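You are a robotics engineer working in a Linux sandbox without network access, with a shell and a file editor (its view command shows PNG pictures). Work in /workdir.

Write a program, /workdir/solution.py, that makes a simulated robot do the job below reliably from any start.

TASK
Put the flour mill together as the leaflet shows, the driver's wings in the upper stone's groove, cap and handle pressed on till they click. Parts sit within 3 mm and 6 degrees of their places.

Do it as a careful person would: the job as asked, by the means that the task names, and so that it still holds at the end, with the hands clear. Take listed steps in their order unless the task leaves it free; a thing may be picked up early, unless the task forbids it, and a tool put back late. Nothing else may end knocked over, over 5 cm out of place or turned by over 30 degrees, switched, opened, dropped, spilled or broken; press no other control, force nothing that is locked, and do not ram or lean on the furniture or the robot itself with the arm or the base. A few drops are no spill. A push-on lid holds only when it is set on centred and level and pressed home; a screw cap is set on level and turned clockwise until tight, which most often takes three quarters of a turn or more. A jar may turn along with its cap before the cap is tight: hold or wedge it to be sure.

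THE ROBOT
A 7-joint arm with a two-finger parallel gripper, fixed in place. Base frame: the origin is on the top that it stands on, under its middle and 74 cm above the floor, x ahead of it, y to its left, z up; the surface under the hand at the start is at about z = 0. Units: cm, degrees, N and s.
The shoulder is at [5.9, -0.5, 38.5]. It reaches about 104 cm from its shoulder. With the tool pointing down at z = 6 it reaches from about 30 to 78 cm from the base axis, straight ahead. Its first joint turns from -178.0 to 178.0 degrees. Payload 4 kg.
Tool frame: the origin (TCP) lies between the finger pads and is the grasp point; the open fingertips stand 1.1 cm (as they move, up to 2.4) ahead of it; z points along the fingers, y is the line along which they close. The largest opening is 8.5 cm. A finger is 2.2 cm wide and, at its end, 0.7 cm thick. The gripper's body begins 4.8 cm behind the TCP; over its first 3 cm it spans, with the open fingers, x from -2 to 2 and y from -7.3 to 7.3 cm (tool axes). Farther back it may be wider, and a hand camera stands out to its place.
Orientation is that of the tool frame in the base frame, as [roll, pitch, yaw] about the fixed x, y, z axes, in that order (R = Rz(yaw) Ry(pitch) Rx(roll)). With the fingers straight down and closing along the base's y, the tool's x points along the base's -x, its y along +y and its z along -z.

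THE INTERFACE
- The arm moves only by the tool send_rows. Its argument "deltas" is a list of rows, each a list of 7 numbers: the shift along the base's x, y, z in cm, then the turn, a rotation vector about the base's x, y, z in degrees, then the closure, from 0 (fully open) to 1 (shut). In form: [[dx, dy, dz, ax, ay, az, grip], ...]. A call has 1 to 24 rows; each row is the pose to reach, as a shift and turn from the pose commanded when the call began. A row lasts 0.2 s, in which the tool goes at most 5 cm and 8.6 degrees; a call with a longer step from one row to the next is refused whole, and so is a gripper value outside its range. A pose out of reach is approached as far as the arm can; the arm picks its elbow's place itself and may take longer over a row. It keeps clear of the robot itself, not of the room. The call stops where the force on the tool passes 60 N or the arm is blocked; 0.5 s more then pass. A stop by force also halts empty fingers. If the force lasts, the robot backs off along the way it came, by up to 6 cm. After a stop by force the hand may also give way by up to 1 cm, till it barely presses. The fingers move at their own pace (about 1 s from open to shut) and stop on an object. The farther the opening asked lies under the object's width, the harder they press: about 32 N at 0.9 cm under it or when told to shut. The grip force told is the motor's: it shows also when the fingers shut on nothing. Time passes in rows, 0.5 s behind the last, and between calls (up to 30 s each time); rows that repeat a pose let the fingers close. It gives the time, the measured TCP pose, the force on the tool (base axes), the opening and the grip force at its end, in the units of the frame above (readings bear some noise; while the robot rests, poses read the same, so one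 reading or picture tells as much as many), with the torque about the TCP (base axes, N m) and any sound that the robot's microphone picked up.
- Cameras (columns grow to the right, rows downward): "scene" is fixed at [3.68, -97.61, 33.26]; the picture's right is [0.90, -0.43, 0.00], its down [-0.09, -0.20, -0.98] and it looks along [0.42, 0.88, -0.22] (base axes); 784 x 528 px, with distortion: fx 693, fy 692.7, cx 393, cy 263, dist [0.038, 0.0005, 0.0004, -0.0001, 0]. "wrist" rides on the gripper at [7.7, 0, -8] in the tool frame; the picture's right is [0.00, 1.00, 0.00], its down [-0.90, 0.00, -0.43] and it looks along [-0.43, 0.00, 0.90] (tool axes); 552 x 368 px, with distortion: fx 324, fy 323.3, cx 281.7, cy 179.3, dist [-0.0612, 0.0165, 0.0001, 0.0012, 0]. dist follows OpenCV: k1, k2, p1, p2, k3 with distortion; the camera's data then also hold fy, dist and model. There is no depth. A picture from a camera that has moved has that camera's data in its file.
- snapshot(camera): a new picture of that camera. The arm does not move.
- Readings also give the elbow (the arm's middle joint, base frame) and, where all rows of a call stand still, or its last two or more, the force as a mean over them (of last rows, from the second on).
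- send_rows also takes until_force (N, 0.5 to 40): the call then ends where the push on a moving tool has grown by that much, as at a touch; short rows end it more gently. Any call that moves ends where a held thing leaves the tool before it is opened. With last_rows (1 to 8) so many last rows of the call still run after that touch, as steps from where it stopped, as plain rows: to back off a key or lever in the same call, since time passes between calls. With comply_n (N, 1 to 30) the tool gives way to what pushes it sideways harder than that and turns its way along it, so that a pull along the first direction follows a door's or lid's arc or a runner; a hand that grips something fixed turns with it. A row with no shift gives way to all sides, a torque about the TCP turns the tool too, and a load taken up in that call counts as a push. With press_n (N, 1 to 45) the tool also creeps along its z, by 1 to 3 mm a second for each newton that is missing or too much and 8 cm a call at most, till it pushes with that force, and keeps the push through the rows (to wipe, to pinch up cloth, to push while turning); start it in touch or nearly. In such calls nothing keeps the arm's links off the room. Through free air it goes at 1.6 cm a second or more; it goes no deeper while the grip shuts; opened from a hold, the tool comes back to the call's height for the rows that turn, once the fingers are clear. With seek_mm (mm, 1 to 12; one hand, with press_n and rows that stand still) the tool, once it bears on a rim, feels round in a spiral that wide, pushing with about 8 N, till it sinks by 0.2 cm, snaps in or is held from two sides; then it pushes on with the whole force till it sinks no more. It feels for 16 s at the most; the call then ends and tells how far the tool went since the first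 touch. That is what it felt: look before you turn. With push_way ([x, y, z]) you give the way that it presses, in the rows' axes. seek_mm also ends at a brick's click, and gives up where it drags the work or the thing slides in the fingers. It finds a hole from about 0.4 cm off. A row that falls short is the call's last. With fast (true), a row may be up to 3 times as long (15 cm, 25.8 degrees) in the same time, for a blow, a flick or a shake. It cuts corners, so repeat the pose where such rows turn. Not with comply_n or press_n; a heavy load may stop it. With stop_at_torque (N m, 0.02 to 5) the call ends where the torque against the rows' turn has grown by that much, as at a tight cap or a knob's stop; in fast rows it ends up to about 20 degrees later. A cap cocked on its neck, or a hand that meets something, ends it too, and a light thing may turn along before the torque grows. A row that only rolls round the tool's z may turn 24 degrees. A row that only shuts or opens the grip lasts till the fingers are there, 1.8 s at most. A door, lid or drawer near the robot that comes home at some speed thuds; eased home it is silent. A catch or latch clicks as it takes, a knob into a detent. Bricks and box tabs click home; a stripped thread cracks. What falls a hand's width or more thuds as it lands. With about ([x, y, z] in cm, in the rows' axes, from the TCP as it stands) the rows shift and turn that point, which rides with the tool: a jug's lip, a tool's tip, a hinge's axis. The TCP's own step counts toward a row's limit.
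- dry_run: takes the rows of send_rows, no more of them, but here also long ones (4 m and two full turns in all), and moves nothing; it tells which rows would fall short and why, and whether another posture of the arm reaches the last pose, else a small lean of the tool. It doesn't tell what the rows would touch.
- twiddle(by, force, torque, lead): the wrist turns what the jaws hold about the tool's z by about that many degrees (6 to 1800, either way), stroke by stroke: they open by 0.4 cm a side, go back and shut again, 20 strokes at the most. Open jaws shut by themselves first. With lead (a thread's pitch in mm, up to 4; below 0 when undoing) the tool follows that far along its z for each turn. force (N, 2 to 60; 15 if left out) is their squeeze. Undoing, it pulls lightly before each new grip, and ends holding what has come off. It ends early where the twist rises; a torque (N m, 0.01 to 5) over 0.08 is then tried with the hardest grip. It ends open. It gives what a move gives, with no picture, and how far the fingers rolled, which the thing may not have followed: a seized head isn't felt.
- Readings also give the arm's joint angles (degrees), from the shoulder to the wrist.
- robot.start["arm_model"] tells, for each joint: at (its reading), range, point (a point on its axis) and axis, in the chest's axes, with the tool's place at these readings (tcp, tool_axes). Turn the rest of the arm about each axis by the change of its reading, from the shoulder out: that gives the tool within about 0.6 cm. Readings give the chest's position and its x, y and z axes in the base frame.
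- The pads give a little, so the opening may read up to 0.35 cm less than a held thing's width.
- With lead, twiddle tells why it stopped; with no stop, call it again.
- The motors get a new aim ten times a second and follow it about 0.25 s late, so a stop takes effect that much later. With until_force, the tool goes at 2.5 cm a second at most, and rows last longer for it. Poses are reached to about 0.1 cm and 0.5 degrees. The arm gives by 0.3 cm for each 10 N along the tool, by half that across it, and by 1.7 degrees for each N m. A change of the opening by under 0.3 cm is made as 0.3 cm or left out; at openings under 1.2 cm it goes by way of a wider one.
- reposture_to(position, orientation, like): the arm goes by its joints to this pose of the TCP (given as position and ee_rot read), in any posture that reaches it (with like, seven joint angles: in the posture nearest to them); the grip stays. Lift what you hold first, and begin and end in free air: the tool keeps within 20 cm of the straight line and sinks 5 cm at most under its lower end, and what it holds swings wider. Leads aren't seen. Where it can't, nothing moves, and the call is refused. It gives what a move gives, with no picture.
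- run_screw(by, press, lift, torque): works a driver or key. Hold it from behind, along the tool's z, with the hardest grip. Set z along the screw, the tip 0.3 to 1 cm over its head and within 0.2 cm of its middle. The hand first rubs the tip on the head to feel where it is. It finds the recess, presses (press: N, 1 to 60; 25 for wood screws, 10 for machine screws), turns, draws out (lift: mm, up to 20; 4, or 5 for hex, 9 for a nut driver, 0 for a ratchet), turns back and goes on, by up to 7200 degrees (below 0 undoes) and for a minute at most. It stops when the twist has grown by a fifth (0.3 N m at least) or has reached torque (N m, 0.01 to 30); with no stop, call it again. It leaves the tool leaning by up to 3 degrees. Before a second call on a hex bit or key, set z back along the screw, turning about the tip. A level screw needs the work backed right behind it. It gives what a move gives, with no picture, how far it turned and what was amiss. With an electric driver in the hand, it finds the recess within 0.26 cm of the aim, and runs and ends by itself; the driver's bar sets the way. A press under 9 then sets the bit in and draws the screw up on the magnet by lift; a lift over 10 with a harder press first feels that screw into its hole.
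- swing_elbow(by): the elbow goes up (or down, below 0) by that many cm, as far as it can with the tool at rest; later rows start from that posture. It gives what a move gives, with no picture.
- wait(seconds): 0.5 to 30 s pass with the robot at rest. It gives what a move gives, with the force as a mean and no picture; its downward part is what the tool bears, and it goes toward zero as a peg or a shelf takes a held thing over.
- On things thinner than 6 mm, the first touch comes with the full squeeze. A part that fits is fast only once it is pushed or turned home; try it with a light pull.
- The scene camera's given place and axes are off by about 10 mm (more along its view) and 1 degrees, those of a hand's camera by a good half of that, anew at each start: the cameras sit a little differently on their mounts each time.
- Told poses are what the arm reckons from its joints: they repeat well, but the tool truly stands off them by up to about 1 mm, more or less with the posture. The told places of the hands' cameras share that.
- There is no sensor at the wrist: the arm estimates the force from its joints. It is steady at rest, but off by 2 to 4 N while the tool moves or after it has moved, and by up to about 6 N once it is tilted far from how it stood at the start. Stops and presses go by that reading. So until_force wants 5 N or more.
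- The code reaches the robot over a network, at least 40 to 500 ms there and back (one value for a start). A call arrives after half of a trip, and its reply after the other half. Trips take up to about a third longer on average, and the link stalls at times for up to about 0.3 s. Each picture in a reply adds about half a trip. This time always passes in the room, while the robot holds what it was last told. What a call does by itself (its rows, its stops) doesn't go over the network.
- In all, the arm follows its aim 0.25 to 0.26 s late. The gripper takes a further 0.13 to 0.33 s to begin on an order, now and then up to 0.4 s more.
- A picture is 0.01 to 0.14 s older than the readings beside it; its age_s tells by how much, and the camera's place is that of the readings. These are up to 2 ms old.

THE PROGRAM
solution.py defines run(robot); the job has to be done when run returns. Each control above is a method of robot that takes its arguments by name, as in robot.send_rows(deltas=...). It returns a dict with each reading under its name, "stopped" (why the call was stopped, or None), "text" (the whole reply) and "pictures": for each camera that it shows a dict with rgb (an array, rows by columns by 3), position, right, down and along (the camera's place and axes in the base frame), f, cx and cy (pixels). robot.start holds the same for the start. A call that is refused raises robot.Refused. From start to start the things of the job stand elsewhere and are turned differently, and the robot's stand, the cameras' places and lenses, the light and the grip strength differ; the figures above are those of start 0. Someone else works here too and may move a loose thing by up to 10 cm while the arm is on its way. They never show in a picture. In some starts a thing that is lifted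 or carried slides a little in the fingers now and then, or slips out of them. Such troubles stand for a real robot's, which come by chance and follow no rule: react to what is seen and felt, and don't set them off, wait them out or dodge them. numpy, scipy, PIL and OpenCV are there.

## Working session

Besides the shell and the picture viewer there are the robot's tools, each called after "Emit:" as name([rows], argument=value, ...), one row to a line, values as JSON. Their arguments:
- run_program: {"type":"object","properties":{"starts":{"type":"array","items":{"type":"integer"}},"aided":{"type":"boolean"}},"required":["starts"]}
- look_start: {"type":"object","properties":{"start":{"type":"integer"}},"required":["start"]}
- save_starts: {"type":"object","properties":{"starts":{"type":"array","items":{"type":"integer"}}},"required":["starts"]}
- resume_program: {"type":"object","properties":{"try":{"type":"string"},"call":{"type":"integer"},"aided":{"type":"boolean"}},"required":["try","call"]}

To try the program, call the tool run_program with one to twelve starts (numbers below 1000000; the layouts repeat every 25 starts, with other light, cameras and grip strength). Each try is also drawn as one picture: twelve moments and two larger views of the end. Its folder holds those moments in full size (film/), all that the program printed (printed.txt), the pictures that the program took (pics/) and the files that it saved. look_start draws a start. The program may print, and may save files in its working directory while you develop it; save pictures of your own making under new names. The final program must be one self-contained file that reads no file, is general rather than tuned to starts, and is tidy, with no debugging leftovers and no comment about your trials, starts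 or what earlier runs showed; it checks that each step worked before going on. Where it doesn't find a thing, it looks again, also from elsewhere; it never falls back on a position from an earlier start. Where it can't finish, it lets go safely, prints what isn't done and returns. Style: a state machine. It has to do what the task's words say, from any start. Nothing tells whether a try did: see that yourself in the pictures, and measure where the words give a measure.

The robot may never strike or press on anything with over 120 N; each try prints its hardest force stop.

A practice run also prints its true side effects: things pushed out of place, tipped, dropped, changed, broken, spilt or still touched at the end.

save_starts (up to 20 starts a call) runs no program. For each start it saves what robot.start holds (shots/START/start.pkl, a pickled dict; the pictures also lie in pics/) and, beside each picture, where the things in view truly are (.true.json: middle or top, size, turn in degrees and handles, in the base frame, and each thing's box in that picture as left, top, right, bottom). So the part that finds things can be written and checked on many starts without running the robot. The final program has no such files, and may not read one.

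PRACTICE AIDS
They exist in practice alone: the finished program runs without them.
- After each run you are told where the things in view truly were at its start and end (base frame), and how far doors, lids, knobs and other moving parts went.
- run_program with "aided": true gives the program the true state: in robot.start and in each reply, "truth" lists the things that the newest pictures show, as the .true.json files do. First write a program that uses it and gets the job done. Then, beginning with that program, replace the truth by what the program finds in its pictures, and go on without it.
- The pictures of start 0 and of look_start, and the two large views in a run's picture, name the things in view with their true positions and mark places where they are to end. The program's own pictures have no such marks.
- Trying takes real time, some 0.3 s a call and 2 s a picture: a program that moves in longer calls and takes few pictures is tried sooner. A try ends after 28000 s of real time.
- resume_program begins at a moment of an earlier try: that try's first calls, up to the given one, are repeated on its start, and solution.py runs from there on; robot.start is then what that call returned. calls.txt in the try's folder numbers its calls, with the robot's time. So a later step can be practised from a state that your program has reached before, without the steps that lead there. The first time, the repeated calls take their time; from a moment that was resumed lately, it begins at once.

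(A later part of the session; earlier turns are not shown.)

```bash
cd /workdir && cat src/k_eyes.py
```

```text
# ----------------------------------------------------------------------------
# Moving about and looking
# ----------------------------------------------------------------------------

PLAINEST_FIRST = ("hopper", "bed stone", "runner stone", "bar", "driver", "cap", "drawer", "hoop", "crank", "spring",
                  "handle")


class Setback(Exception):
    """A step did not go as planned."""


class Scout:
    """Takes the hand from place to place, and keeps the world up to date with what its camera sees."""

    def __init__(self, robot):
        self.arm = Arm(robot)
        self.world = World()
        self.mount = self.arm.told_mount
        self.table = np.zeros(4)
        self.held = None
        self.in_hand = None
        self.passed_over = ()

    def load(self):
        return (PARTS[self.held].shape, self.in_hand) if self.held else None

    def way_to(self, goal):
        """The legs of a clear way to a pose, or None. A load stays low for as long as it can."""
        here, there = self.arm.stance(), stance(goal)
        bulk = round(self.arm.opening, 1), self.world.cloud(self.held), self.load()
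        first = low_start(self.world, here, there, *bulk) if self.held else []
        rest = first and route(self.world, first[-1][1], there, *bulk)
        return first + rest if rest else route(self.world, here, there, *bulk)

    def elbow_strays(self, poses):
        """Whether the elbow would drift far from its place on top, or toward the wall, on the way through the poses."""
        to_wall = self.world.to_wall
        return any(np.linalg.norm(elbow - top) > 14 or to_wall(elbow) < min(16, to_wall(top) - 6)
                   for elbow, top in zip(elbow_path(self.arm.joints, poses), map(elbow_for, poses)))

    def travel(self, goal, pace):
        """Follows a clear way to a pose, with halts to bring the elbow back. False if something stopped it."""
        legs, to_wall = self.way_to(goal), self.world.to_wall
        if legs is None:
            raise Setback("no clear way")
        dbg("go", stance(goal), "over", legs[0][1][2], len(legs))  #dbg
        for a, b, bulge in legs:
            left = 1.0 if np.abs(b - a).max() > 0.02 else 0.0
            while left > 0.001:
                piece = left / math.ceil(left * abs(b[5] - a[5]) / 70 + 1e-6)
                while piece > 0.07 and self.elbow_strays(leg(a, b, bulge, pace, 1 - left, piece)):
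                    piece *= 0.7
                if not self.arm.follow(leg(a, b, bulge, pace, 1 - left, piece)):
                    return False
                left -= piece
                self.arm.lift_elbow(to_wall(self.arm.elbow) < min(20, to_wall(elbow_for(self.arm.aim)) - 3))
        return True

    def untangle(self):
        """Sets the arm's posture right, high over the table and with the wrist nearly straight."""
        arm = self.arm
        dbg("!! untangle", arm.joints)  #dbg
        arm.move_by(Z * max(37 - arm.aim[2, 3], 0), 3.0, until_force=20)
        bearing, *_, spin = arm.stance()
        neutral = from_stance([np.clip(bearing, -35, 35), 50, 37, 0, -33, np.clip(spin, -120, 120)])
        with suppress(Setback, arm.robot.Refused):
            self.travel(neutral, 3.0)
            if arm.tool[2, 3] > 32:
                arm.reposture(neutral)

    def go(self, goal, pace=4.5):
        """Goes through free air to a pose."""
        if self.arm.stuck or self.arm.tangled() and not self.held:
            self.untangle()
        if not self.travel(goal, pace):
            raise Setback("stopped on the way: " + self.arm.stopped)

    def snap(self):
        view = View(self.arm.picture(), self.arm.tool, self.mount, self.table)
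        view.hand = (hand_shape(self.arm.opening), self.arm.tool)
        view.screens = [view.hand]
        return view

    def screened(self, views, *without):
        for view in views:
            view.screens = [view.hand] + self.world.things(self.held, *without)
            if self.held and self.held not in without:
                view.screens.append((PARTS[self.held].shape, view.tool @ self.in_hand))
        return views

    def look(self, target, distance, slant, count, name=None, eyes=()):
        """Pictures of a place from several sides; if a part is named, with little in front of it."""
        views, eyes, cloud = [], list(eyes), self.world.cloud()
        specks = apply(self.world.at[name], self.world.shapes[name].specks) if name else np.array([target])
        for _ in range(count):
            choices = []
            for cost, tool in viewpoints(self.mount, np.asarray(target), distance, slant, eyes, self.arm.stance()[5]):
                if len(choices) == 25:
                    break
                if self.world.room(tool, FULL_OPENING, cloud) > 2.0:
                    eye, covered = (tool @ self.mount)[:3, 3], np.zeros(len(specks), bool)
                    for shape, at in self.world.things(name):
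                        covered |= hidden(shape, apply(inverse(at), eye), apply(inverse(at), specks))
                    choices.append((cost + 5 * covered.mean(), tool))
            choices.sort(key=lambda choice: choice[0])
            goal = next((tool for _, tool in choices[:6] if self.way_to(tool)), None)
            if goal is None:
                return views + (self.look(target, distance + 6, slant, count - len(views), name, eyes)
                                if distance < 70 else [])
            self.go(goal)
            views.append(self.snap())
            eyes.append(views[-1].eye)
        return views

    def seek(self, name, views, region=True, propped=False):
        """Searches the views for a thing, in a region of the plan. Gives its likeness and pose."""
        part, world = PARTS[name], self.world
        shape, floor = part.shape, world.ground_of(name)
        free = world.free_plan(name, "peg", *self.passed_over) > 1.0
        if name == "board":
            free &= world.floor(SQUARES).reshape(free.shape) == 0
        amount = plan_map(shape.stuff[0], floor(SQUARES, 0.0) + part.sprawl[:, 2].max() / 2, self.screened(views, name))
        allowed = (free | propped) & (world.table > 2) & region
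        spots, reach = likely_spots(part, amount, free, allowed, 4), max(3.0, 0.45 * shape.radius)
        if name == "housing":
            spots += likely_spots(Part(bush_shape(), 0), plan_map(STEEL, BUSH_TOP, views), free, allowed, 4)
        hints = self.spindle_hints(views, allowed) if name == "spindle" else []
        score, at = search(part, spots, views, floor, reach, propped, hints)
        if score < FOUND and shape.radius > 10:
            everywhere = SQUARES[(SQUARES % int(1.4 * reach) == 0).all(1) & allowed.ravel()]
            score, at = max((score, at), search(part, everywhere, views, floor, reach), key=score_of)
        dbg("seek", name, score, err(name, at))  #dbg
        return score, at

    def spindle_hints(self, views, allowed):
        """Likely poses of the spindle, which may stand in its socket or have come to lean at any slant."""
        def is_allowed(points):
            return sample(allowed.astype(np.float32), points[:, None, 1::-1] - PLAN[0, 0, ::-1])[:, 0] > 0.5

        socket, ends = self.world.at.get("socket"), stretches(views)
        hints = [socket @ turn(z=yaw) for yaw in (0, 30, 60) if socket is not None and is_allowed(socket[None, :3, 3])]
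        if len(ends):
            known = np.vstack([apply(at, shape.cloud) for shape, at in self.world.things("spindle")])
            strange = is_allowed(ends.mean(1)) & (KDTree(known).query(ends)[0].max(1) > 1.0)
            hints += rod_poses(PARTS["spindle"].shape, ends[strange], views)
        return hints

    def survey(self, aside):
        """Looks round, turned aside by some degrees; learns how the camera sits, and notes where things are."""
        world = self.world = World()
        self.arm.open_to(FULL_OPENING)
        self.arm.move_by(Z * max(38 - self.arm.tool[2, 3], 0), 4)
        views = []
        for bearing, radius, out in ((45, 42, -10), (35, 54, -28), (0, 54, -28), (-35, 54, -28), (-45, 42, -10),
                                     (0, 40, -5)):
            self.go(from_stance([bearing + aside, radius, 47, 0, out, 0]))
            views.append(self.snap())
        self.table = table_colour(views)
        for view in views:
            view.table = self.table
        world.table = table_top(views)
        region = True
        for name in ("housing", "leaflet"):
            score, at = self.seek(name, views, region)
            if score < FOUND - 0.08:
                raise Setback(f"the {name} is not to be seen")
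            world.at[name], region = at, np.linalg.norm(PLAN - at[:2, 3], axis=2) < 45
        world.unseen_below = 17.5
        views += self.calibrate(views)
        self.find_boards(views)
        for board in world.boards:
            eyes = []
            for x, y in ((-7, -7), (7, -7), (7, 7), (-7, 7)):
                views += self.look(apply(board, (x, y, BOARD)), 40, 18, 1, eyes=eyes[-1:])
                eyes.append(views[-1].eye)
        world.table = table_top(self.screened(views))
        facing = world.at["housing"][:3, 0]
        world.wall = facing, (SQUARES[world.table.ravel() > 0] @ facing[:2]).max()
        dbg("wall", world.wall[1] - world.at["housing"][:3, 3] @ facing)  #dbg
        world.at["leaflet"] = settle(PARTS["leaflet"].shape, world.at["leaflet"], self.screened(views, "leaflet"), 1.5)
        dbg("leaflet", err("leaflet", world.at["leaflet"]))  #dbg
        self.find_boards(views)
        self.find_socket(views)
        for name in 2 * PLAINEST_FIRST:
            if name not in world.at:
                score, at = self.seek(name, views)
                if score > FOUND:
                    world.at[name] = at
        world.unseen_below = 0.0

    def calibrate(self, older):
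        """Learns the camera's true place on the hand from close views of the housing, from all round."""
        world, part = self.world, PARTS["housing"]
        views, centre = [], apply(world.at["housing"], (0, -1.25, DECK))
        for distance, slant in ((30, 5), (25, 30), (23, 20), (28, 35), (22, 15), (25, 30), (34, 25)):
            views += self.look(centre, distance, slant, 1, eyes=[view.eye for view in views])
        _, rough = search(part, [centre[:2]], self.screened(views, "housing"), world.floor, 2.5)
        fits = []
        for yaw in range(0, 360, 90):  # it is nearly square, and only a true camera tells its sides apart
            at = on_table(rough) @ shift(y=-1.25) @ turn(z=yaw) @ shift(y=1.25)
            mount, (at,) = calibrate([(part.shape, at)], views, self.mount, np.geomspace(10, 1, 20))
            fits.append((likeness(part.shape, at, views)[0], mount, at))
        score, mount, world.at["housing"] = max(fits, key=score_of)
        if score < FOUND:
            raise Setback("the housing does not match its pictures")
        self.mount = mount
        for view in older + views:
            view.mounted(self.mount)
        dbg("mount", change(self.arm.told_mount, self.mount), likeness(part.shape, world.at["housing"], views), err("housing", world.at["housing"]))  #dbg
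        return views

    def find_boards(self, views):
        self.world.boards = []
        for _ in range(2):
            score, at = self.seek("board", views)
            if score > FOUND - 0.08:
                self.world.boards.append(settle(PARTS["board"].shape, at, views, 0.5))

    def find_socket(self, views):
        """Finds the corner of a board at which the spindle stands in its socket."""
        shape, moves, guesses = PARTS["spindle"].shape + SOCKET + PEG, lattice(2.4, 0.3), []
        for board, yaw in product(self.world.boards, (0, 90, 180, 270)):
            at = board @ turn(z=yaw) @ SOCKET_AT
            near = clearest(self.screened(views), shape, at, 5)
            scores = likeness(shape, at, near, moves, 0.2)
            guesses.append((scores.max(), pose(moves[scores.argmax()]) @ at))
        score, at = max(guesses, key=score_of, default=(0, None))
        dbg("socket", np.array([g[0] for g in guesses]), err("spindle", at))  #dbg
        if score > 0.25:
            self.world.at.update(socket=at, peg=at, spindle=at)

    def measure(self, name):
        """Looks closely at a loose part where it is thought to be. Gives how well it matches there."""
        part, world = PARTS[name], self.world
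        centre = apply(world.at[name], part.shape.middle)
        if name == "spindle" and world.at[name][2, 2] > 0.9:
            views = self.screened(self.look(centre + 3 * Z, 22, 45, 3, name), name)
            at = max((fit(part.shape, world.at[name] @ turn(z=yaw), views, leeway((0.15, 0.15, 0.1), (2, 2, 20)),
                          about=np.zeros(3))[0] for yaw in (0, 22, 45, 67)),
                     key=lambda at: likeness(part.shape, at, views)[0])
            score = likeness(part.shape, at, views)[0]
        else:
            views = self.screened(self.look(centre, 16 + 1.2 * part.shape.radius, 28, 3, name), name)
            floor = world.ground_of(name)
            score, at = search(part, [centre[:2]], views, floor, 2.0, name != "housing", [world.at[name]])
            if at is not None:
                score, at = polish(part.shape, at, views, floor)
        dbg("measure", name, score, err(name, at)); show(f"measure {name}", views, part.shape, at)  #dbg
        if score > FOUND:
            world.at[name] = at
        return score

    def find(self, name):
        """Looks for a part that is not where it was thought to be: round about there, then all over the table."""
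        world = self.world
        last, best = world.at.pop(name, None), (FOUND, None)
        grid = SQUARES[(SQUARES % 28 == 0).all(1) & (world.table.ravel() > 0)]
        grid = grid[np.abs(np.linalg.norm(grid - SHOULDER_AT[:2], axis=1) - 60) < 42]
        rounds = [(sorted(grid, key=heading), 1, world.table > -1)]
        if last is not None:
            rounds.insert(0, ([last[:2, 3]], 3, np.linalg.norm(PLAN - last[:2, 3], axis=2) < 20))
            world.keep_out = apply(last, PARTS[name].shape.cloud)
        for places, count, region in rounds:
            views = [view for x, y in places for view in self.look((x, y, 2.0), 38, 20, count)]
            for _ in range(3):
                score, at = self.seek(name, views, region, name != "housing")
                if score < FOUND - 0.1:
                    break
                world.at[name] = at
                best = max(best, (self.measure(name), world.at.pop(name)), key=score_of)
                if best[0] > SURE - 0.04:
                    break
                region = region & (np.linalg.norm(PLAN - apply(at, PARTS[name].shape.middle)[:2], axis=2) > 4)
            if best[0] > SURE - 0.04:
                break
        if best[1] is not None:
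            world.at[name], world.keep_out = best[1], world.keep_out[:0]
        return best[1] is not None
```

```bash
cd /workdir && cat src/g_find.py
```

```text
# ----------------------------------------------------------------------------
# Finding things in pictures
# ----------------------------------------------------------------------------

PLAN = np.stack(np.meshgrid(np.arange(-40.0, 121), np.arange(-100.0, 101), indexing="ij"), -1)
SQUARES = PLAN.reshape(-1, 2)
STILL = np.zeros((1, 3))
FOUND, SURE = 0.36, 0.47


def score_of(guess):
    return guess[0]


def leading(guesses, count):
    return sorted(guesses, key=score_of, reverse=True)[:count]


def lattice(reach, step, axes=(X, Y)):
    """Shifts within a disc."""
    ticks = np.arange(-(reach // step), reach // step + 1) * step
    return np.array([a * axes[0] + b * axes[1] for a in ticks for b in ticks if math.hypot(a, b) <= reach + 1e-6])


def likeness(shape, at, views, moves=STILL, slack=0.0):
    """From 0 to 1, for each shift of the pose: how well the views bear out the shape's edges and colours."""
    total, count = np.zeros(len(moves)), 0.3
    for view in views:
        scale = view.scale(apply(at, shape.middle))
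        points, ways, faces, contour = outline(shape, at, view, max(3.0, scale * shape.radius / 11))
        if len(points) < 6:
            continue
        pixels, normals = across(view, points, ways)
        inward = view.pixels(points + 0.05 * unit(apply(at, shape.centres[faces]) - points)) - pixels
        inward = normals * np.sign((inward * normals).sum(1))[:, None]
        drift = view.pixels(points[:, None] + np.eye(3) * 0.5) - view.pixels(points[:, None] - np.eye(3) * 0.5)
        moved = pixels + np.tensordot(moves, drift, (1, 1))
        blur = max(1.0, 0.6 * slack * scale)
        edge = np.maximum.reduce([view.read(view.edges, moved + inward * k, bearings(normals))
                                  for k in np.linspace(-blur, blur, 3 if blur < 2.5 else 5)])
        stuff = shape.stuff[faces]
        if shape.stuff[0] == STEEL:  # its upright faces mirror the table
            stuff = np.where(np.abs(shape.normals[faces] @ at[2, :3]) < 0.3, MIRROR, stuff)
        deep = 1.6 + blur + 0.15 * scale * (shape.stuff[0] == COIL)
        colour = (view.read(view.materials, moved + inward * deep, stuff)
                  - view.read(view.materials, moved - inward * deep, stuff) * contour)
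        weights = np.bincount(stuff)[stuff] ** -0.5
        shown = view.open_to(apply(at, shape.specks)).mean()
        total += shown * np.where(stuff == MIRROR, edge * 0.8, (edge + colour) / 2) @ weights / weights.sum()
        count += shown
    return total / count


def stays(shape, at, views, reach, least):
    """Whether the views bear out a pose, and none beside it clearly better."""
    moves = np.r_[lattice(0.25, 0.2), lattice(reach, reach / 33)]
    scores = likeness(shape, at, views, moves)
    return scores[np.linalg.norm(moves, axis=1) < 0.3].max() >= max(least, scores.max() - 0.08)


def plan_map(stuff, heights, views):
    """For each square of the plan, how like a material it looks at its height."""
    points = np.c_[SQUARES, np.zeros(len(SQUARES)) + heights]
    total, count = np.zeros(len(points)), np.full(len(points), 0.2)
    for view in views:
        seen = view.open_to(points)
        total[seen] += view.read(view.materials, view.pixels(points[seen]), stuff)
        count[seen] += 1
    return (total / count).reshape(PLAN.shape[:2])


def table_top(views):
    """For each square of the plan, how far inside the table's edge it lies, as far as the views show."""
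    wooden = cv2.morphologyEx((plan_map(TIMBER, 0, views) > 0.6).astype(np.uint8), cv2.MORPH_OPEN, np.ones((5, 5)))
    _, labels, sizes, _ = cv2.connectedComponentsWithStats(wooden)
    top = np.zeros_like(wooden)
    if len(sizes) > 1:
        largest = labels == 1 + sizes[1:, cv2.CC_STAT_AREA].argmax()
        cv2.fillConvexPoly(top, cv2.convexHull(cv2.findNonZero(largest.astype(np.uint8))), 1)
    return cv2.distanceTransform(top, cv2.DIST_L2, 3)


def likely_spots(part, amount, free, allowed, count):
    """The places on the plan round which the amount of a part's material lies as it would round the part."""
    shape = part.shape
    size = math.ceil(shape.radius + 3)
    distance = np.hypot(*np.mgrid[-size:size + 1, -size:size + 1])
    radii = np.linalg.norm(part.sprawl[:, :2], axis=1)
    body = np.exp(-(distance[..., None] - radii) ** 2).sum(-1) / np.maximum(distance, 1)
    around = distance <= size
    amount = cv2.morphologyEx(amount, cv2.MORPH_TOPHAT, (distance <= size - 1).astype(np.uint8)) * free
    patch = cv2.filter2D(amount, -1, body / body.sum() - around / around.sum()) * allowed
    spots = []
    while len(spots) < count and patch.max() > 0.01:
        spots.append(SQUARES[patch.argmax()])
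        patch[np.linalg.norm(PLAN - spots[-1], axis=2) < max(3.0, 0.7 * shape.radius)] = 0
    return spots


def clearest(views, shape, at, count):
    """The views that show the most of a shape, and largest."""
    points = apply(at, shape.specks)
    worth = [view.open_to(points).mean() ** 2 / np.linalg.norm(view.eye - points.mean(0)) for view in views]
    return [views[k] for k in np.argsort(worth)[::-1][:count] if worth[k] > 0]


def search(part, spots, views, floor, reach, propped=False, hints=()):
    """The best match for a part that lies or is propped near a spot, or is as hinted: its merit and pose."""
    shape = part.shape
    coarse = max(1.0, shape.radius / 7)

    def best_shift(at, near, moves):
        scores = likeness(shape, at, near, moves, 0.3 * coarse)
        return scores.max(), pose(moves[scores.argmax()]) @ at, near

    def best_fit(guesses):
        fitted = [(settle(shape, at, near, 0.45 * coarse), near) for _, at, near in leading(guesses, 8) if near]
        return max([(0.0, None)] + [(merit(shape, at, near, floor), at) for at, near in fitted], key=score_of)

    moves, lying = lattice(reach, 0.45 * coarse), []
    for spot in spots:
        site = shift(*spot, floor(np.array([spot]), 0.0)[0])
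        near = clearest(views, shape, site @ part.rests[0], 4 if shape.radius < 15 else 7)
        for rest in part.rests:
            span = part.period if abs(rest[2, 2]) > 0.99 else 360
            yaws = np.linspace(0, span, max(1, round(span / min(30, 70 * coarse / shape.radius))), False)
            lying += [best_shift(site @ turn(z=yaw) @ rest, near, moves) for yaw in yaws]
    hinted = [best_fit([(0.0, at, clearest(views, shape, at, 4))]) for at in hints]
    best = max([best_fit(lying)] + hinted, key=score_of)
    if not propped or best[0] > SURE:
        return best
    moves = np.vstack([lattice(0.6 + 0.3 * shape.radius, 0.45) + Z * up for up in np.arange(-1.0, 2.6, 0.6)])
    leaning = []
    for (_, at, near), tip in product(leading(lying, 6), lattice(3.2, 1.0) * min(20.0, 70 / shape.radius)):
        tipped = nudged(at, np.r_[0, 0, 0, tip], apply(at, shape.middle))
        low, was = (apply(each, shape.corners)[:, 2].min() for each in (tipped, at))
        leaning.append(best_shift(raised(tipped, was - low), near, moves))
    other = best_fit(leaning)
    return other if other[0] > best[0] + 0.03 else best


def stretches(views):
    """The ends of the straight stretches over the table on which the edges in two views agree."""
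    found = [np.zeros((0, 2, 3))]
    for one, two in combinations(views, 2):
        planes = unit(np.cross(two.lines[:, 0], two.lines[:, 1]))
        depths = (planes @ (two.eye - one.eye))[:, None] / (np.einsum("nek,mk->nme", one.lines, planes) + 1e-9)
        ends = one.eye + depths[..., None] * one.lines[:, None]
        sides = np.einsum("nmek,mk->nme", np.cross(two.lines, (ends.mean(2) - two.eye)[:, :, None]), planes)
        length = np.linalg.norm(ends[:, :, 1] - ends[:, :, 0], axis=2)
        found.append(ends[(sides[..., 0] > 0) & (sides[..., 1] < 0) & (np.abs(length - 10) < 7)
                          & (np.abs(ends[..., 2] - 10) < 10.3).all(2) & (depths > 0).all(2)])
    return np.vstack(found)


def rod_poses(shape, ends, views):
    """Poses of a rod along those stretches that the views bear out best."""
    points = np.linspace(ends[:, 0], ends[:, 1], 8, axis=1).reshape(-1, 3)
    ways, support, count = unit(ends[:, 1] - ends[:, 0]), 0.0, 0.5
    for view in views:
        pixels, normals = across(view, points, ways.repeat(8, 0))
        edge = np.maximum.reduce([view.read(view.edges, pixels + normals * k, bearings(normals)) for k in (-2, 0, 2)])
        seen = view.open_to(points)
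        support, count = support + (edge * seen).reshape(-1, 8).mean(1), count + seen.reshape(-1, 8).mean(1)
    worth, guesses = support / count, []
    while len(guesses) < 160 and worth.max(initial=0) > 0.3:
        middle, way = ends[worth.argmax()].mean(0), ways[worth.argmax()]
        worth[(np.linalg.norm(np.cross(ends - middle, way), axis=2) < 0.7).all(1)] = 0
        for sign, roll in product((1, -1), (0, 45)):
            at = pose(middle) @ swing(Z, sign * way) @ turn(z=roll) @ pose(-shape.middle)
            moves = np.vstack([lattice(0.7, 0.3, at[:3, :2].T) + way * along for along in np.arange(-6, 6.1, 0.8)])
            scores = likeness(shape, at, clearest(views, shape, at, 4), moves, 0.25)
            guesses.append((scores.max(), pose(moves[scores.argmax()]) @ at))
    return [at for _, at in leading(guesses, 12)]


def bore_darkness(at, views):
    """From 0 to 1: how plainly the views show a dark spot in the middle of a part's foot."""
    rings = apply(at, [[apply(turn(z=yaw), X * radius) for yaw in range(0, 360, 30)] for radius in (0.2, 0.8)])
    total, count = 0.0, 0.2
    for view in views:
        inner, outer = np.median(np.log(sample(view.tones, view.pixels(rings))[..., 0] + 8), axis=1)
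        facing = max(unit(at[:3, 3] - view.eye) @ at[:3, 2] - 0.2, 0) * view.open_to(rings[1]).all()
        total, count = total + facing * np.clip((outer - inner) / 0.7, 0, 1), count + facing
    return total / count


def merit(shape, at, views, floor):
    """The likeness, less something for a pose that is unusual, mostly hidden, afloat or sunk into the floor,
    and more for one that puts a bore where a dark spot is."""
    points = apply(at, shape.cloud)
    sunk, floating = (floor(points, -0.4) - points[:, 2]).max(), (points[:, 2] - floor(points, 0.4)).min()
    amiss = min(max(sunk - 0.25, floating - 0.25, 0), 1) if shape.radius < 10 else 0
    if shape.stuff[0] == MIRROR:
        beyond = max(likeness(shape, at @ shift(z=end * SPINDLE_LENGTH), views)[0] for end in (1, -1))
        amiss += 5 * max(beyond - 0.12, 0)
    amiss += 5 * max(0.45 - max(view.open_to(points[::4]).mean() for view in views), 0)
    gain = 1 + 0.4 * bore_darkness(at, views) if shape in (PARTS["cap"].shape, PARTS["handle"].shape) else 1
    return gain * likeness(shape, at, views)[0] - 0.15 * amiss - 0.02 * (at[2, 2] < 0.7) - 0.02 * (at[2, 2] < -0.5)


def narrowing(doubt, view, point):
    """The spreads, in pixels, by which to draw in a pose that is in doubt by some cm."""
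    widest = max(2.0, doubt * view.scale(point))
    return np.geomspace(widest, 1.0, 5 + int(widest))


def settle(shape, at, views, doubt):
    """Fits a thing that lies loose, and may be tipped over a board's edge."""
    tips = 10 if shape.radius < 10 else 0.3
    belief = leeway((2, 2, 0.5), (tips, tips, 15))
    return fit(shape, at, views, belief, narrowing(doubt, views[0], at[:3, 3]))[0]


def polish(shape, at, views, floor):
    """Tries the fit again from poses near by, and stands the thing level if that fits as well."""
    tip = min(15.0, 35 / shape.radius)
    at = best_turn(shape, at, views, 12, shape.middle)
    steps = np.diag([0, 0, 0.4, tip, tip, 0])[2:5]
    steps = np.vstack([np.zeros(6), steps, -steps])
    tries = [settle(shape, nudged(at, step, apply(at, shape.middle)), views, 0.15) for step in steps]
    score, at = max(((merit(shape, at, views, floor), at) for at in tries), key=score_of)
    if angle(at[:3, 2], Z) < tip:
        level = nudged(at, np.r_[0, 0, 0, rotvec(swing(at[:3, 2], Z))], apply(at, shape.middle))
        level = fit(shape, level, views, leeway((1, 1, 0.15), (0.02, 0.02, 10)), (2, 1.5, 1, 1))[0]
        under = floor(apply(level, shape.cloud), 0.0)
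        borne = under.mean() > 0.6 * under.max() or not under.any()
        if merit(shape, level, views, floor) > score - 0.04 * borne:
            at = level
    return score, at


def groove_darkness(at, views):
    """How much darker the runner stone looks in its groove than beside it."""
    radii, sides = np.r_[np.linspace(2.1, 4.8, 15), np.linspace(-4.8, -2.1, 15)], np.linspace(-0.75, 0.75, 16)
    points = apply(at, [[(x, y, STONE) for y in sides] for x in radii])
    signs, total = np.where(np.abs(sides) > 0.46, 1 / 6, -1 / 10), 0.0
    for view in views:
        seen = view.open_to(points.reshape(-1, 3)).reshape(points.shape[:2]).all(1)
        total += (np.log(sample(view.tones, view.pixels(points))[..., 0] + 8) @ signs)[seen].sum()
    return total / (len(radii) * len(views))


def best_turn(shape, at, views, span, about=STILL[0]):
    """The pose, turned about its own axis by up to span degrees to where it matches best."""
    def match(yaw):
        turned = nudged(at, np.r_[0, 0, 0, at[:3, 2] * yaw], apply(at, about))
        score = groove_darkness(turned, views) if shape.stuff[0] == SANDSTONE else likeness(shape, turned, views)[0]
        return score - 0.015 * abs(yaw) / span, turned

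    return max(map(match, np.linspace(-span, span, 13)), key=score_of)[1]


def find_held(part, at, grip, views):
    """The pose of a part that was at a pose between the pads, and may have slid down, swung, drooped or twisted."""
    mirror = part.shape.stuff[0] == MIRROR
    shape, tool, pinched = part.shape.made_of(MIRROR) if mirror else part.shape, views[-1].tool, apply(at, grip.centre)
    hub = grip.centre - grip.tool[:3, 1] * (grip.centre @ grip.tool[:3, 1])
    down, closing = -way_up(tool), tool[:3, 1]
    aside = np.cross(down, closing)
    lever, notch = np.cross(apply(at, shape.cloud.mean(0)) - pinched, -Z), min(6.0, 20 / shape.radius)
    axes = np.array([axis * math.copysign(notch, lever @ axis) for axis in (closing, aside, down)])
    overhung = abs(lever @ aside) > 2
    drops, droops, twists = np.arange(0, 5.0 if mirror else 2.6, 0.3), (0,), (0,)
    swings = range(6) if abs(lever @ closing) > 0.8 and shape.radius > 3 else (0, 1, -1, 2, -2) if overhung else (0,)
    if shape.stuff[0] in (GRANITE, SANDSTONE):
        drops, droops, twists = drops[:4], range(4), (0, 1, -1)

    def oddity(guess):
        step = change(at @ pose(grip.centre), guess @ pose(grip.centre))
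        return (0.25 * abs(step[:3] @ aside) + 0.08 * min(abs(step[:3] @ down) / 0.4, 1)
                + 0.002 * math.hypot(step[3:] @ closing, step[3:] @ aside))

    moves, guesses = lattice(0.3, 0.1, (aside, down / 2)), []
    for drop, *notches in product(drops, swings, droops, twists):
        guess = nudged(at, np.r_[down * drop, notches @ axes], pinched)
        scores = likeness(shape, guess, views, moves, 0.08) - 0.25 * np.abs(moves @ aside)
        guesses.append((scores.max() - oddity(guess), pose(moves[scores.argmax()]) @ guess))
    tries, belief = [], leeway((0.06, 0.04, 0.06), 0.25 if mirror else 3 if overhung else 1, tool)
    spreads = narrowing(0.15, views[-1], pinched)
    for guess in [at, guesses[0][1]] + [guess for _, guess in leading(guesses[1:], 7 if overhung else 3)]:
        guess = fit(shape, guess, views, belief, spreads, grip.centre if overhung else hub)[0]
        if part.period:
            guess = fit(shape, best_turn(shape, guess, views, 6, hub), views, belief, (2, 1.5, 1, 1), hub)[0]
        tries.append((likeness(shape, guess, views)[0] - oddity(guess), guess))
    return max(tries, key=score_of)[1]
```

```bash
cd /workdir && cat src/i_plan.py src/h_world.py
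```

```text
# ----------------------------------------------------------------------------
# Planning grips, viewpoints and routes
# ----------------------------------------------------------------------------

Grip = namedtuple("Grip", "cost tool width centre")
Hold = namedtuple("Hold", "cost at tool opening way")
NO_HOLD = Hold(math.inf, None, None, None, None)
REGRIP = 7.0


@lru_cache(None)
def grips_of(part):
    """The ways to hold a part. Each tool pose is in the part's frame."""
    grips = []
    for frame, width, cost, tilts, depths in part.pinches:
        for tilt, side in product(tilts, (0, 180)):
            for depth, shallow in depths:
                tool = frame @ turn(y=tilt) @ turn(z=side) @ DOWN @ shift(z=depth - fingertip(width))
                hand = np.r_[finger_boxes(width + 0.6), BODY_BOXES]
                if cloud_gap(tool, hand, part.shape.cloud) > 0.02:
                    grips.append(Grip(cost + shallow, tool, width, frame[:3, 3]))
    return grips


def kinship(grip, other):
    """1 for much the same grip, a half for the same with the hand turned round, else 0."""
    along, across = (angle(grip.tool[:3, axis], other.tool[:3, axis]) for axis in (2, 1))
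    return (along < 15) * ((across < 15) + 0.5 * (across > 165))


def effort(tool):
    tilt = angle(tool[:3, 2], -Z)
    return math.inf if tilt > 72 else strain(tool) + (tilt / 40) ** 2


def way_up(tool):
    """Upward, in the plane of the pads."""
    return unit(Z - tool[:3, 1] * tool[2, 1])


def best_hold(world, part, grip, poses, cloud, rise):
    """The best way to use a grip on a part at one of several poses. The open hand comes and goes from above,
    or, where no rise is needed, along the fingers."""
    best = NO_HOLD
    for cost, k in sorted((effort(at @ grip.tool), k) for k, at in enumerate(poses)):
        if cost >= best.cost:
            break
        at, tool = poses[k], poses[k] @ grip.tool
        shut = world.room(tool, grip.width, cloud)
        if shut < 0.05 or abs(tool[2, 1]) > 0.8:
            continue
        around = np.vstack([cloud, apply(at, part.shape.cloud)])
        ways = [(way_up(tool), 0.0)] + [(-tool[:3, 2], 1.0)] * (not rise and angle(way_up(tool), -tool[:3, 2]) > 15)
        for (way, dearer), slack in product(ways, (2.0, 1.3, 0.8)):
            above = [pose(way * height) @ tool for height in np.arange(0, max(rise, 5) + 2, 2.0)]
            if cost + dearer >= best.cost or math.isinf(strain(above[-1])):
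                continue
            opening, gap = min(grip.width + slack, FULL_OPENING), shut
            for stage in above:
                gap = min(gap, world.room(stage, opening, around)) if gap >= 0.05 else gap
            total = cost + dearer + (max(0.6 - gap, 0) / 0.28) ** 2
            if gap >= 0.05 and total < best.cost:
                best = Hold(total, at, tool, opening, way)
    return best


class Site:
    """A place where a part lies or is to be put. Its holds are worked out as they are asked for."""

    def __init__(self, world, part, at, cloud, rise=0.0):
        self.world, self.part, self.at, self.rise = world, part, at, rise
        self.cloud = cloud[np.linalg.norm(cloud - at[:3, 3], axis=1) < 48]
        self.poses = [at @ same for same in part.turns]
        self.holds = {}
        self.least = np.array([min(effort(p @ grip.tool) for p in self.poses) for grip in grips_of(part)])

    def hold(self, k):
        if k not in self.holds:
            self.holds[k] = best_hold(self.world, self.part, grips_of(self.part)[k], self.poses, self.cloud, self.rise)
        return self.holds[k]


def best_move(source, target, shunned=(), limit=math.inf):
    """The cheapest grip that serves at both sites: its cost, the grip and the two holds."""
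    grips = grips_of(source.part)
    extra = np.array([grip.cost + sum(2.0 * kinship(grip, old) for old in shunned) for grip in grips])
    least = source.least + target.least + extra
    best = (limit, None, None, None)
    for k in np.argsort(least):
        if least[k] >= best[0]:
            break
        if source.hold(k).cost + target.least[k] + extra[k] < best[0]:
            total = source.hold(k).cost + target.hold(k).cost + extra[k]
            if total < best[0]:
                best = (total, grips[k], source.hold(k), target.hold(k))
    return best


def parking_place(world, name, without):
    """A clear, flat place within easy reach for a part to be set down."""
    size, arms = PARTS[name].shape.radius + 1.5, SQUARES - SHOULDER_AT[:2]
    level = world.floor(SQUARES, size) == world.floor(SQUARES, -size)
    free = np.minimum(world.free_plan(*without), world.table).ravel()
    awkward = (0.4 * np.abs(np.linalg.norm(arms, axis=1) - 48)
               + 0.3 * np.maximum(np.abs(np.degrees(np.arctan2(arms[:, 1], arms[:, 0]))) - 55, 0))
    worth = (np.minimum(free, size + 8) - awkward - 0.15 * np.linalg.norm(SQUARES - world.at[name][:2, 3], axis=1)
             - 99 * (free < size) - 99 * ~level)
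    spot = SQUARES[worth.argmax()]
    return shift(*spot, world.floor(spot[None])[0])


def parking_sites(world, name, place, cloud, rests):
    """Sites at a place: in the rests given, and in the one that the part is in now."""
    part, at = PARTS[name], world.at[name]
    present = max(part.rests, key=lambda rest: max((rest @ same)[2, :3] @ at[2, :3] for same in part.turns))
    return [Site(world, part, place @ turn(z=yaw) @ rest, cloud)
            for rest in rests + [present] * all(rest is not present for rest in rests)
            for yaw in range(0, 360 if abs(rest[2, 2]) < 0.9 else part.period or 1, 45)]


def regrip_stops(world, name, target, cloud):
    """Sites where a part can be set down on its way, each with the cost of going on from there to the target."""
    part, place = PARTS[name], parking_place(world, name, [name])
    steady = [rest for rest in part.rests if rest[2, 2] > -0.5]
    stops = [stop for stop in parking_sites(world, name, place, cloud, steady)
             if name != "spindle" or stop.at[2, 2] < 0.5]
    onward = [best_move(stop, target)[0] + REGRIP for stop in stops]
    for k, lean in product(range(len(stops)), part.leans):
        if stops[k].at[2, 2] > 0.9:
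            stops.append(Site(world, part, stops[k].at @ inverse(part.rests[0]) @ lean, cloud))
            onward.append(onward[k])
    for k in 2 * [k for k, cost in enumerate(onward) if cost > 2 * REGRIP + 4]:
        for j in np.argsort(onward)[:24]:
            after = onward[j] + REGRIP
            if after < onward[k]:
                onward[k] = best_move(stops[k], stops[j], (), onward[k] - after)[0] + after
    return sorted(zip(onward, stops), key=score_of)


def plan_move(world, name, seat, rise, shunned):
    """The next move of a part toward its seat, by way of regrips if need be: grip, holds, and if it parks."""
    part, cloud = PARTS[name], world.cloud(name)
    source, target = Site(world, part, world.at[name], cloud), Site(world, part, seat, cloud, rise)
    cost, *move = best_move(source, target, shunned)
    parks = False
    if cost > REGRIP + 4:
        for onward, stop in regrip_stops(world, name, target, cloud):
            if onward < cost:
                first, *option = best_move(source, stop, shunned, cost - onward)
                if option[0] is not None:
                    cost, move, parks = first + onward, option, True
    return None if math.isinf(cost) else (*move, parks)


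def plan_aside(world, name):
    """A move that takes a part out of the way, in the form that plan_move gives."""
    cloud = world.cloud(name)
    source = Site(world, PARTS[name], world.at[name], cloud)
    stops = parking_sites(world, name, parking_place(world, name, []), cloud, [])
    cost, *move = min((best_move(source, stop) for stop in stops), key=score_of)
    return None if math.isinf(cost) else (*move, True)


def viewpoints(mount, target, distance, slant, others, spin):
    """Tool poses that aim the camera at a target, best first: at ease, at the slant, and unlike the other eyes."""
    options = []
    for lean, out, roll in product(range(-45, 46, 15), range(-60, 46, 15), range(-135, 136, 15)):
        if math.hypot(lean, out) <= 62:
            tool = turn(z=heading(target - SHOULDER_AT)) @ turn(lean, out) @ turn(z=roll) @ DOWN
            camera = tool @ mount
            tool[:3, 3] = target - camera[:3, 3] - camera[:3, 2] * distance
            alike = sum(max(0.0, 1 - angle(camera[:3, 2], target - eye) / 42) for eye in others)
            cost = (strain(tool) + ((angle(camera[:3, 2], -Z) - slant) / 15) ** 2 + 5 * alike
                    + abs(roll - spin) / 250 + (math.hypot(lean, out) / 30) ** 2)
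            if cost < 12:
                options.append((cost, tool))
    return sorted(options, key=lambda option: option[0])


def leg(a, b, bulge=0.0, pace=1.5, begin=0.0, piece=1.0):
    """Poses along a piece of the way from one stance to another, starting and ending gently."""
    span = b - a
    length = math.hypot(math.radians(span[0]) * max(a[1], b[1]), abs(span[1]) + 2 * abs(bulge), span[2])
    turning = np.linalg.norm(span[3:5]) + abs(span[5]) + abs(span[0])
    count = math.ceil(1.6 * piece * max(length / pace, turning / min(7.0, 4 * pace)))
    shares = begin + piece * (1 - np.cos(np.arange(1, count + 1) * math.pi / max(count, 1))) / 2
    return [within_reach(from_stance(a + span * s + np.array([0, bulge * math.sin(math.pi * s), 0, 0, 0, 0])))
            for s in shares]


def route(world, a, b, opening, cloud, held):
    """The lowest clear way between two stances: up, over and down, as (from, to, bulge) legs. None if there is none."""
    def clear(poses, need):
        return all(passable(tool) and world.room(tool, opening, cloud, held) >= need(tool)
                   for tool in poses[::4] + poses[2::4] + poses[1::2])

    first, last = within_reach(from_stance(a)), within_reach(from_stance(b))
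    gaps = [min(world.room(tool, opening, cloud, held) - 0.15, 0.8) for tool in (first, last)]

    def in_passing(tool):
        grown = (gap + 0.25 * np.linalg.norm(tool[:3, 3] - end[:3, 3]) for gap, end in zip(gaps, (first, last)))
        return min(2.0, *grown)

    if clear(leg(a, b), in_passing):
        return [(a, b, 0.0)]
    for height in np.arange(min(a[2], b[2]) + 3, 58, 3.0):
        up, over = a.copy(), b.copy()
        up[2], over[2] = max(a[2], height), max(b[2], height)
        for bulge in (0.0, 7.0, -7.0):
            if (clear(leg(up, over, bulge), in_passing) and clear(leg(a, up), lambda tool: gaps[0])
                    and clear(leg(over, b), lambda tool: gaps[1])):
                return [(a, up, 0.0), (up, over, bulge), (over, b, 0.0)]
    return None


def low_start(world, a, b, opening, cloud, held):
    """Legs that take a load as far toward a higher stance as it can go close over the table."""
    best, legs = 0.0, []
    for rise in np.arange(0, min(b[2] - a[2] - 4, 7), 1.5):
        up, over, share = a.copy(), b.copy(), 0.0
        up[2] = over[2] = a[2] + rise
        for further in np.linspace(0, 1, 31)[1:]:
            tool = within_reach(from_stance(up + (over - up) * further))
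            if not passable(tool) or world.room(tool, opening, cloud, held) < min(1.0 + 12 * further, 2.4):
                break
            share = further
        if share - 0.05 * rise > max(best, 0.15):
            best, legs = share - 0.05 * rise, [(a, up, 0.0), (up, up + (over - up) * share, 0.0)]
    return legs


# ----------------------------------------------------------------------------
# What is known to be where, and how much room that leaves the hand
# ----------------------------------------------------------------------------

class World:
    def __init__(self):
        self.shapes = {name: part.shape for name, part in PARTS.items()}
        self.shapes.update(stand=ROBOT_STAND, socket=SOCKET, peg=PEG)
        self.at = {"stand": np.eye(4)}
        self.boards = []
        self.keep_out = np.zeros((0, 3))
        self.table = np.zeros(PLAN.shape[:2])
        self.unseen_below = 27.0
        self.pile = DECK
        self.wall = (X, math.inf)

    def things(self, *without):
        return [(self.shapes[name], at) for name, at in self.at.items() if name not in without]

    def cloud(self, *without):
        return np.vstack([apply(at, shape.cloud) for shape, at in self.things(*without)] + [self.keep_out])

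    def floor(self, points, margin=0.0):
        """The height of the table or board under each point."""
        height = np.zeros(len(points))
        for board in self.boards:
            local = (points[:, :2] - board[:2, 3]) @ board[:2, :2]
            height[(np.abs(local) < np.array([14, 15]) + margin).all(1)] = BOARD
        return height

    def ledge(self, points, margin=0.0):
        """The height of the floor, or of the mill, on which a loose thing would lie at each point."""
        height = self.floor(points, margin)
        if "housing" in self.at:
            local = (points[:, :2] - self.at["housing"][:2, 3]) @ self.at["housing"][:2, :2]
            height[(np.abs(local + (0, 1.25)) < np.array([8.5, 8.25]) + margin).all(1)] = DECK
            height[np.linalg.norm(local, axis=1) < 5 + margin] = self.pile
        return height

    def ground_of(self, name):
        """The heights on which a thing may lie, as a function like ledge."""
        return self.ledge if self.shapes[name].radius < 10 else lambda points, margin: np.zeros(len(points))

    def height_over_floor(self, points):
        return (points[:, 2] - np.maximum(self.floor(points, 0.4), self.unseen_below)).min()

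    def to_wall(self, points):
        facing, wall = self.wall
        return wall - np.max(points @ facing)

    def free_plan(self, *without):
        """For each square of the plan, how far it is from the things."""
        free = np.ones(PLAN.shape[:2], np.uint8)
        for shape, at in self.things(*without):
            squares = np.round(apply(at, shape.corners)[:, 1::-1] - PLAN[0, 0, ::-1]).astype(np.int32)
            cv2.fillConvexPoly(free, cv2.convexHull(squares), 0)
        return cv2.distanceTransform(free, cv2.DIST_L2, 3)

    def gap(self, frame, boxes, cloud):
        """How near boxes that ride with a frame come to the floor or to a cloud of points."""
        corners = apply(frame, corners_of(boxes))
        return min(cloud_gap(frame, boxes, cloud), self.height_over_floor(corners), self.to_wall(corners))

    def room(self, tool, opening, cloud, held=None):
        """The least gap that the hand, and a thing held at a pose in the tool's frame, leave."""
        gaps = [self.gap(tool, finger_boxes(opening), cloud), self.gap(tool, BODY_BOXES, cloud) - 0.2,
                self.to_wall(elbow_for(tool)) - 14.0]
        if held:
            shape, in_hand = held
            gaps.append(self.gap(tool @ in_hand, shape.bounds, cloud))
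        return min(gaps)
```

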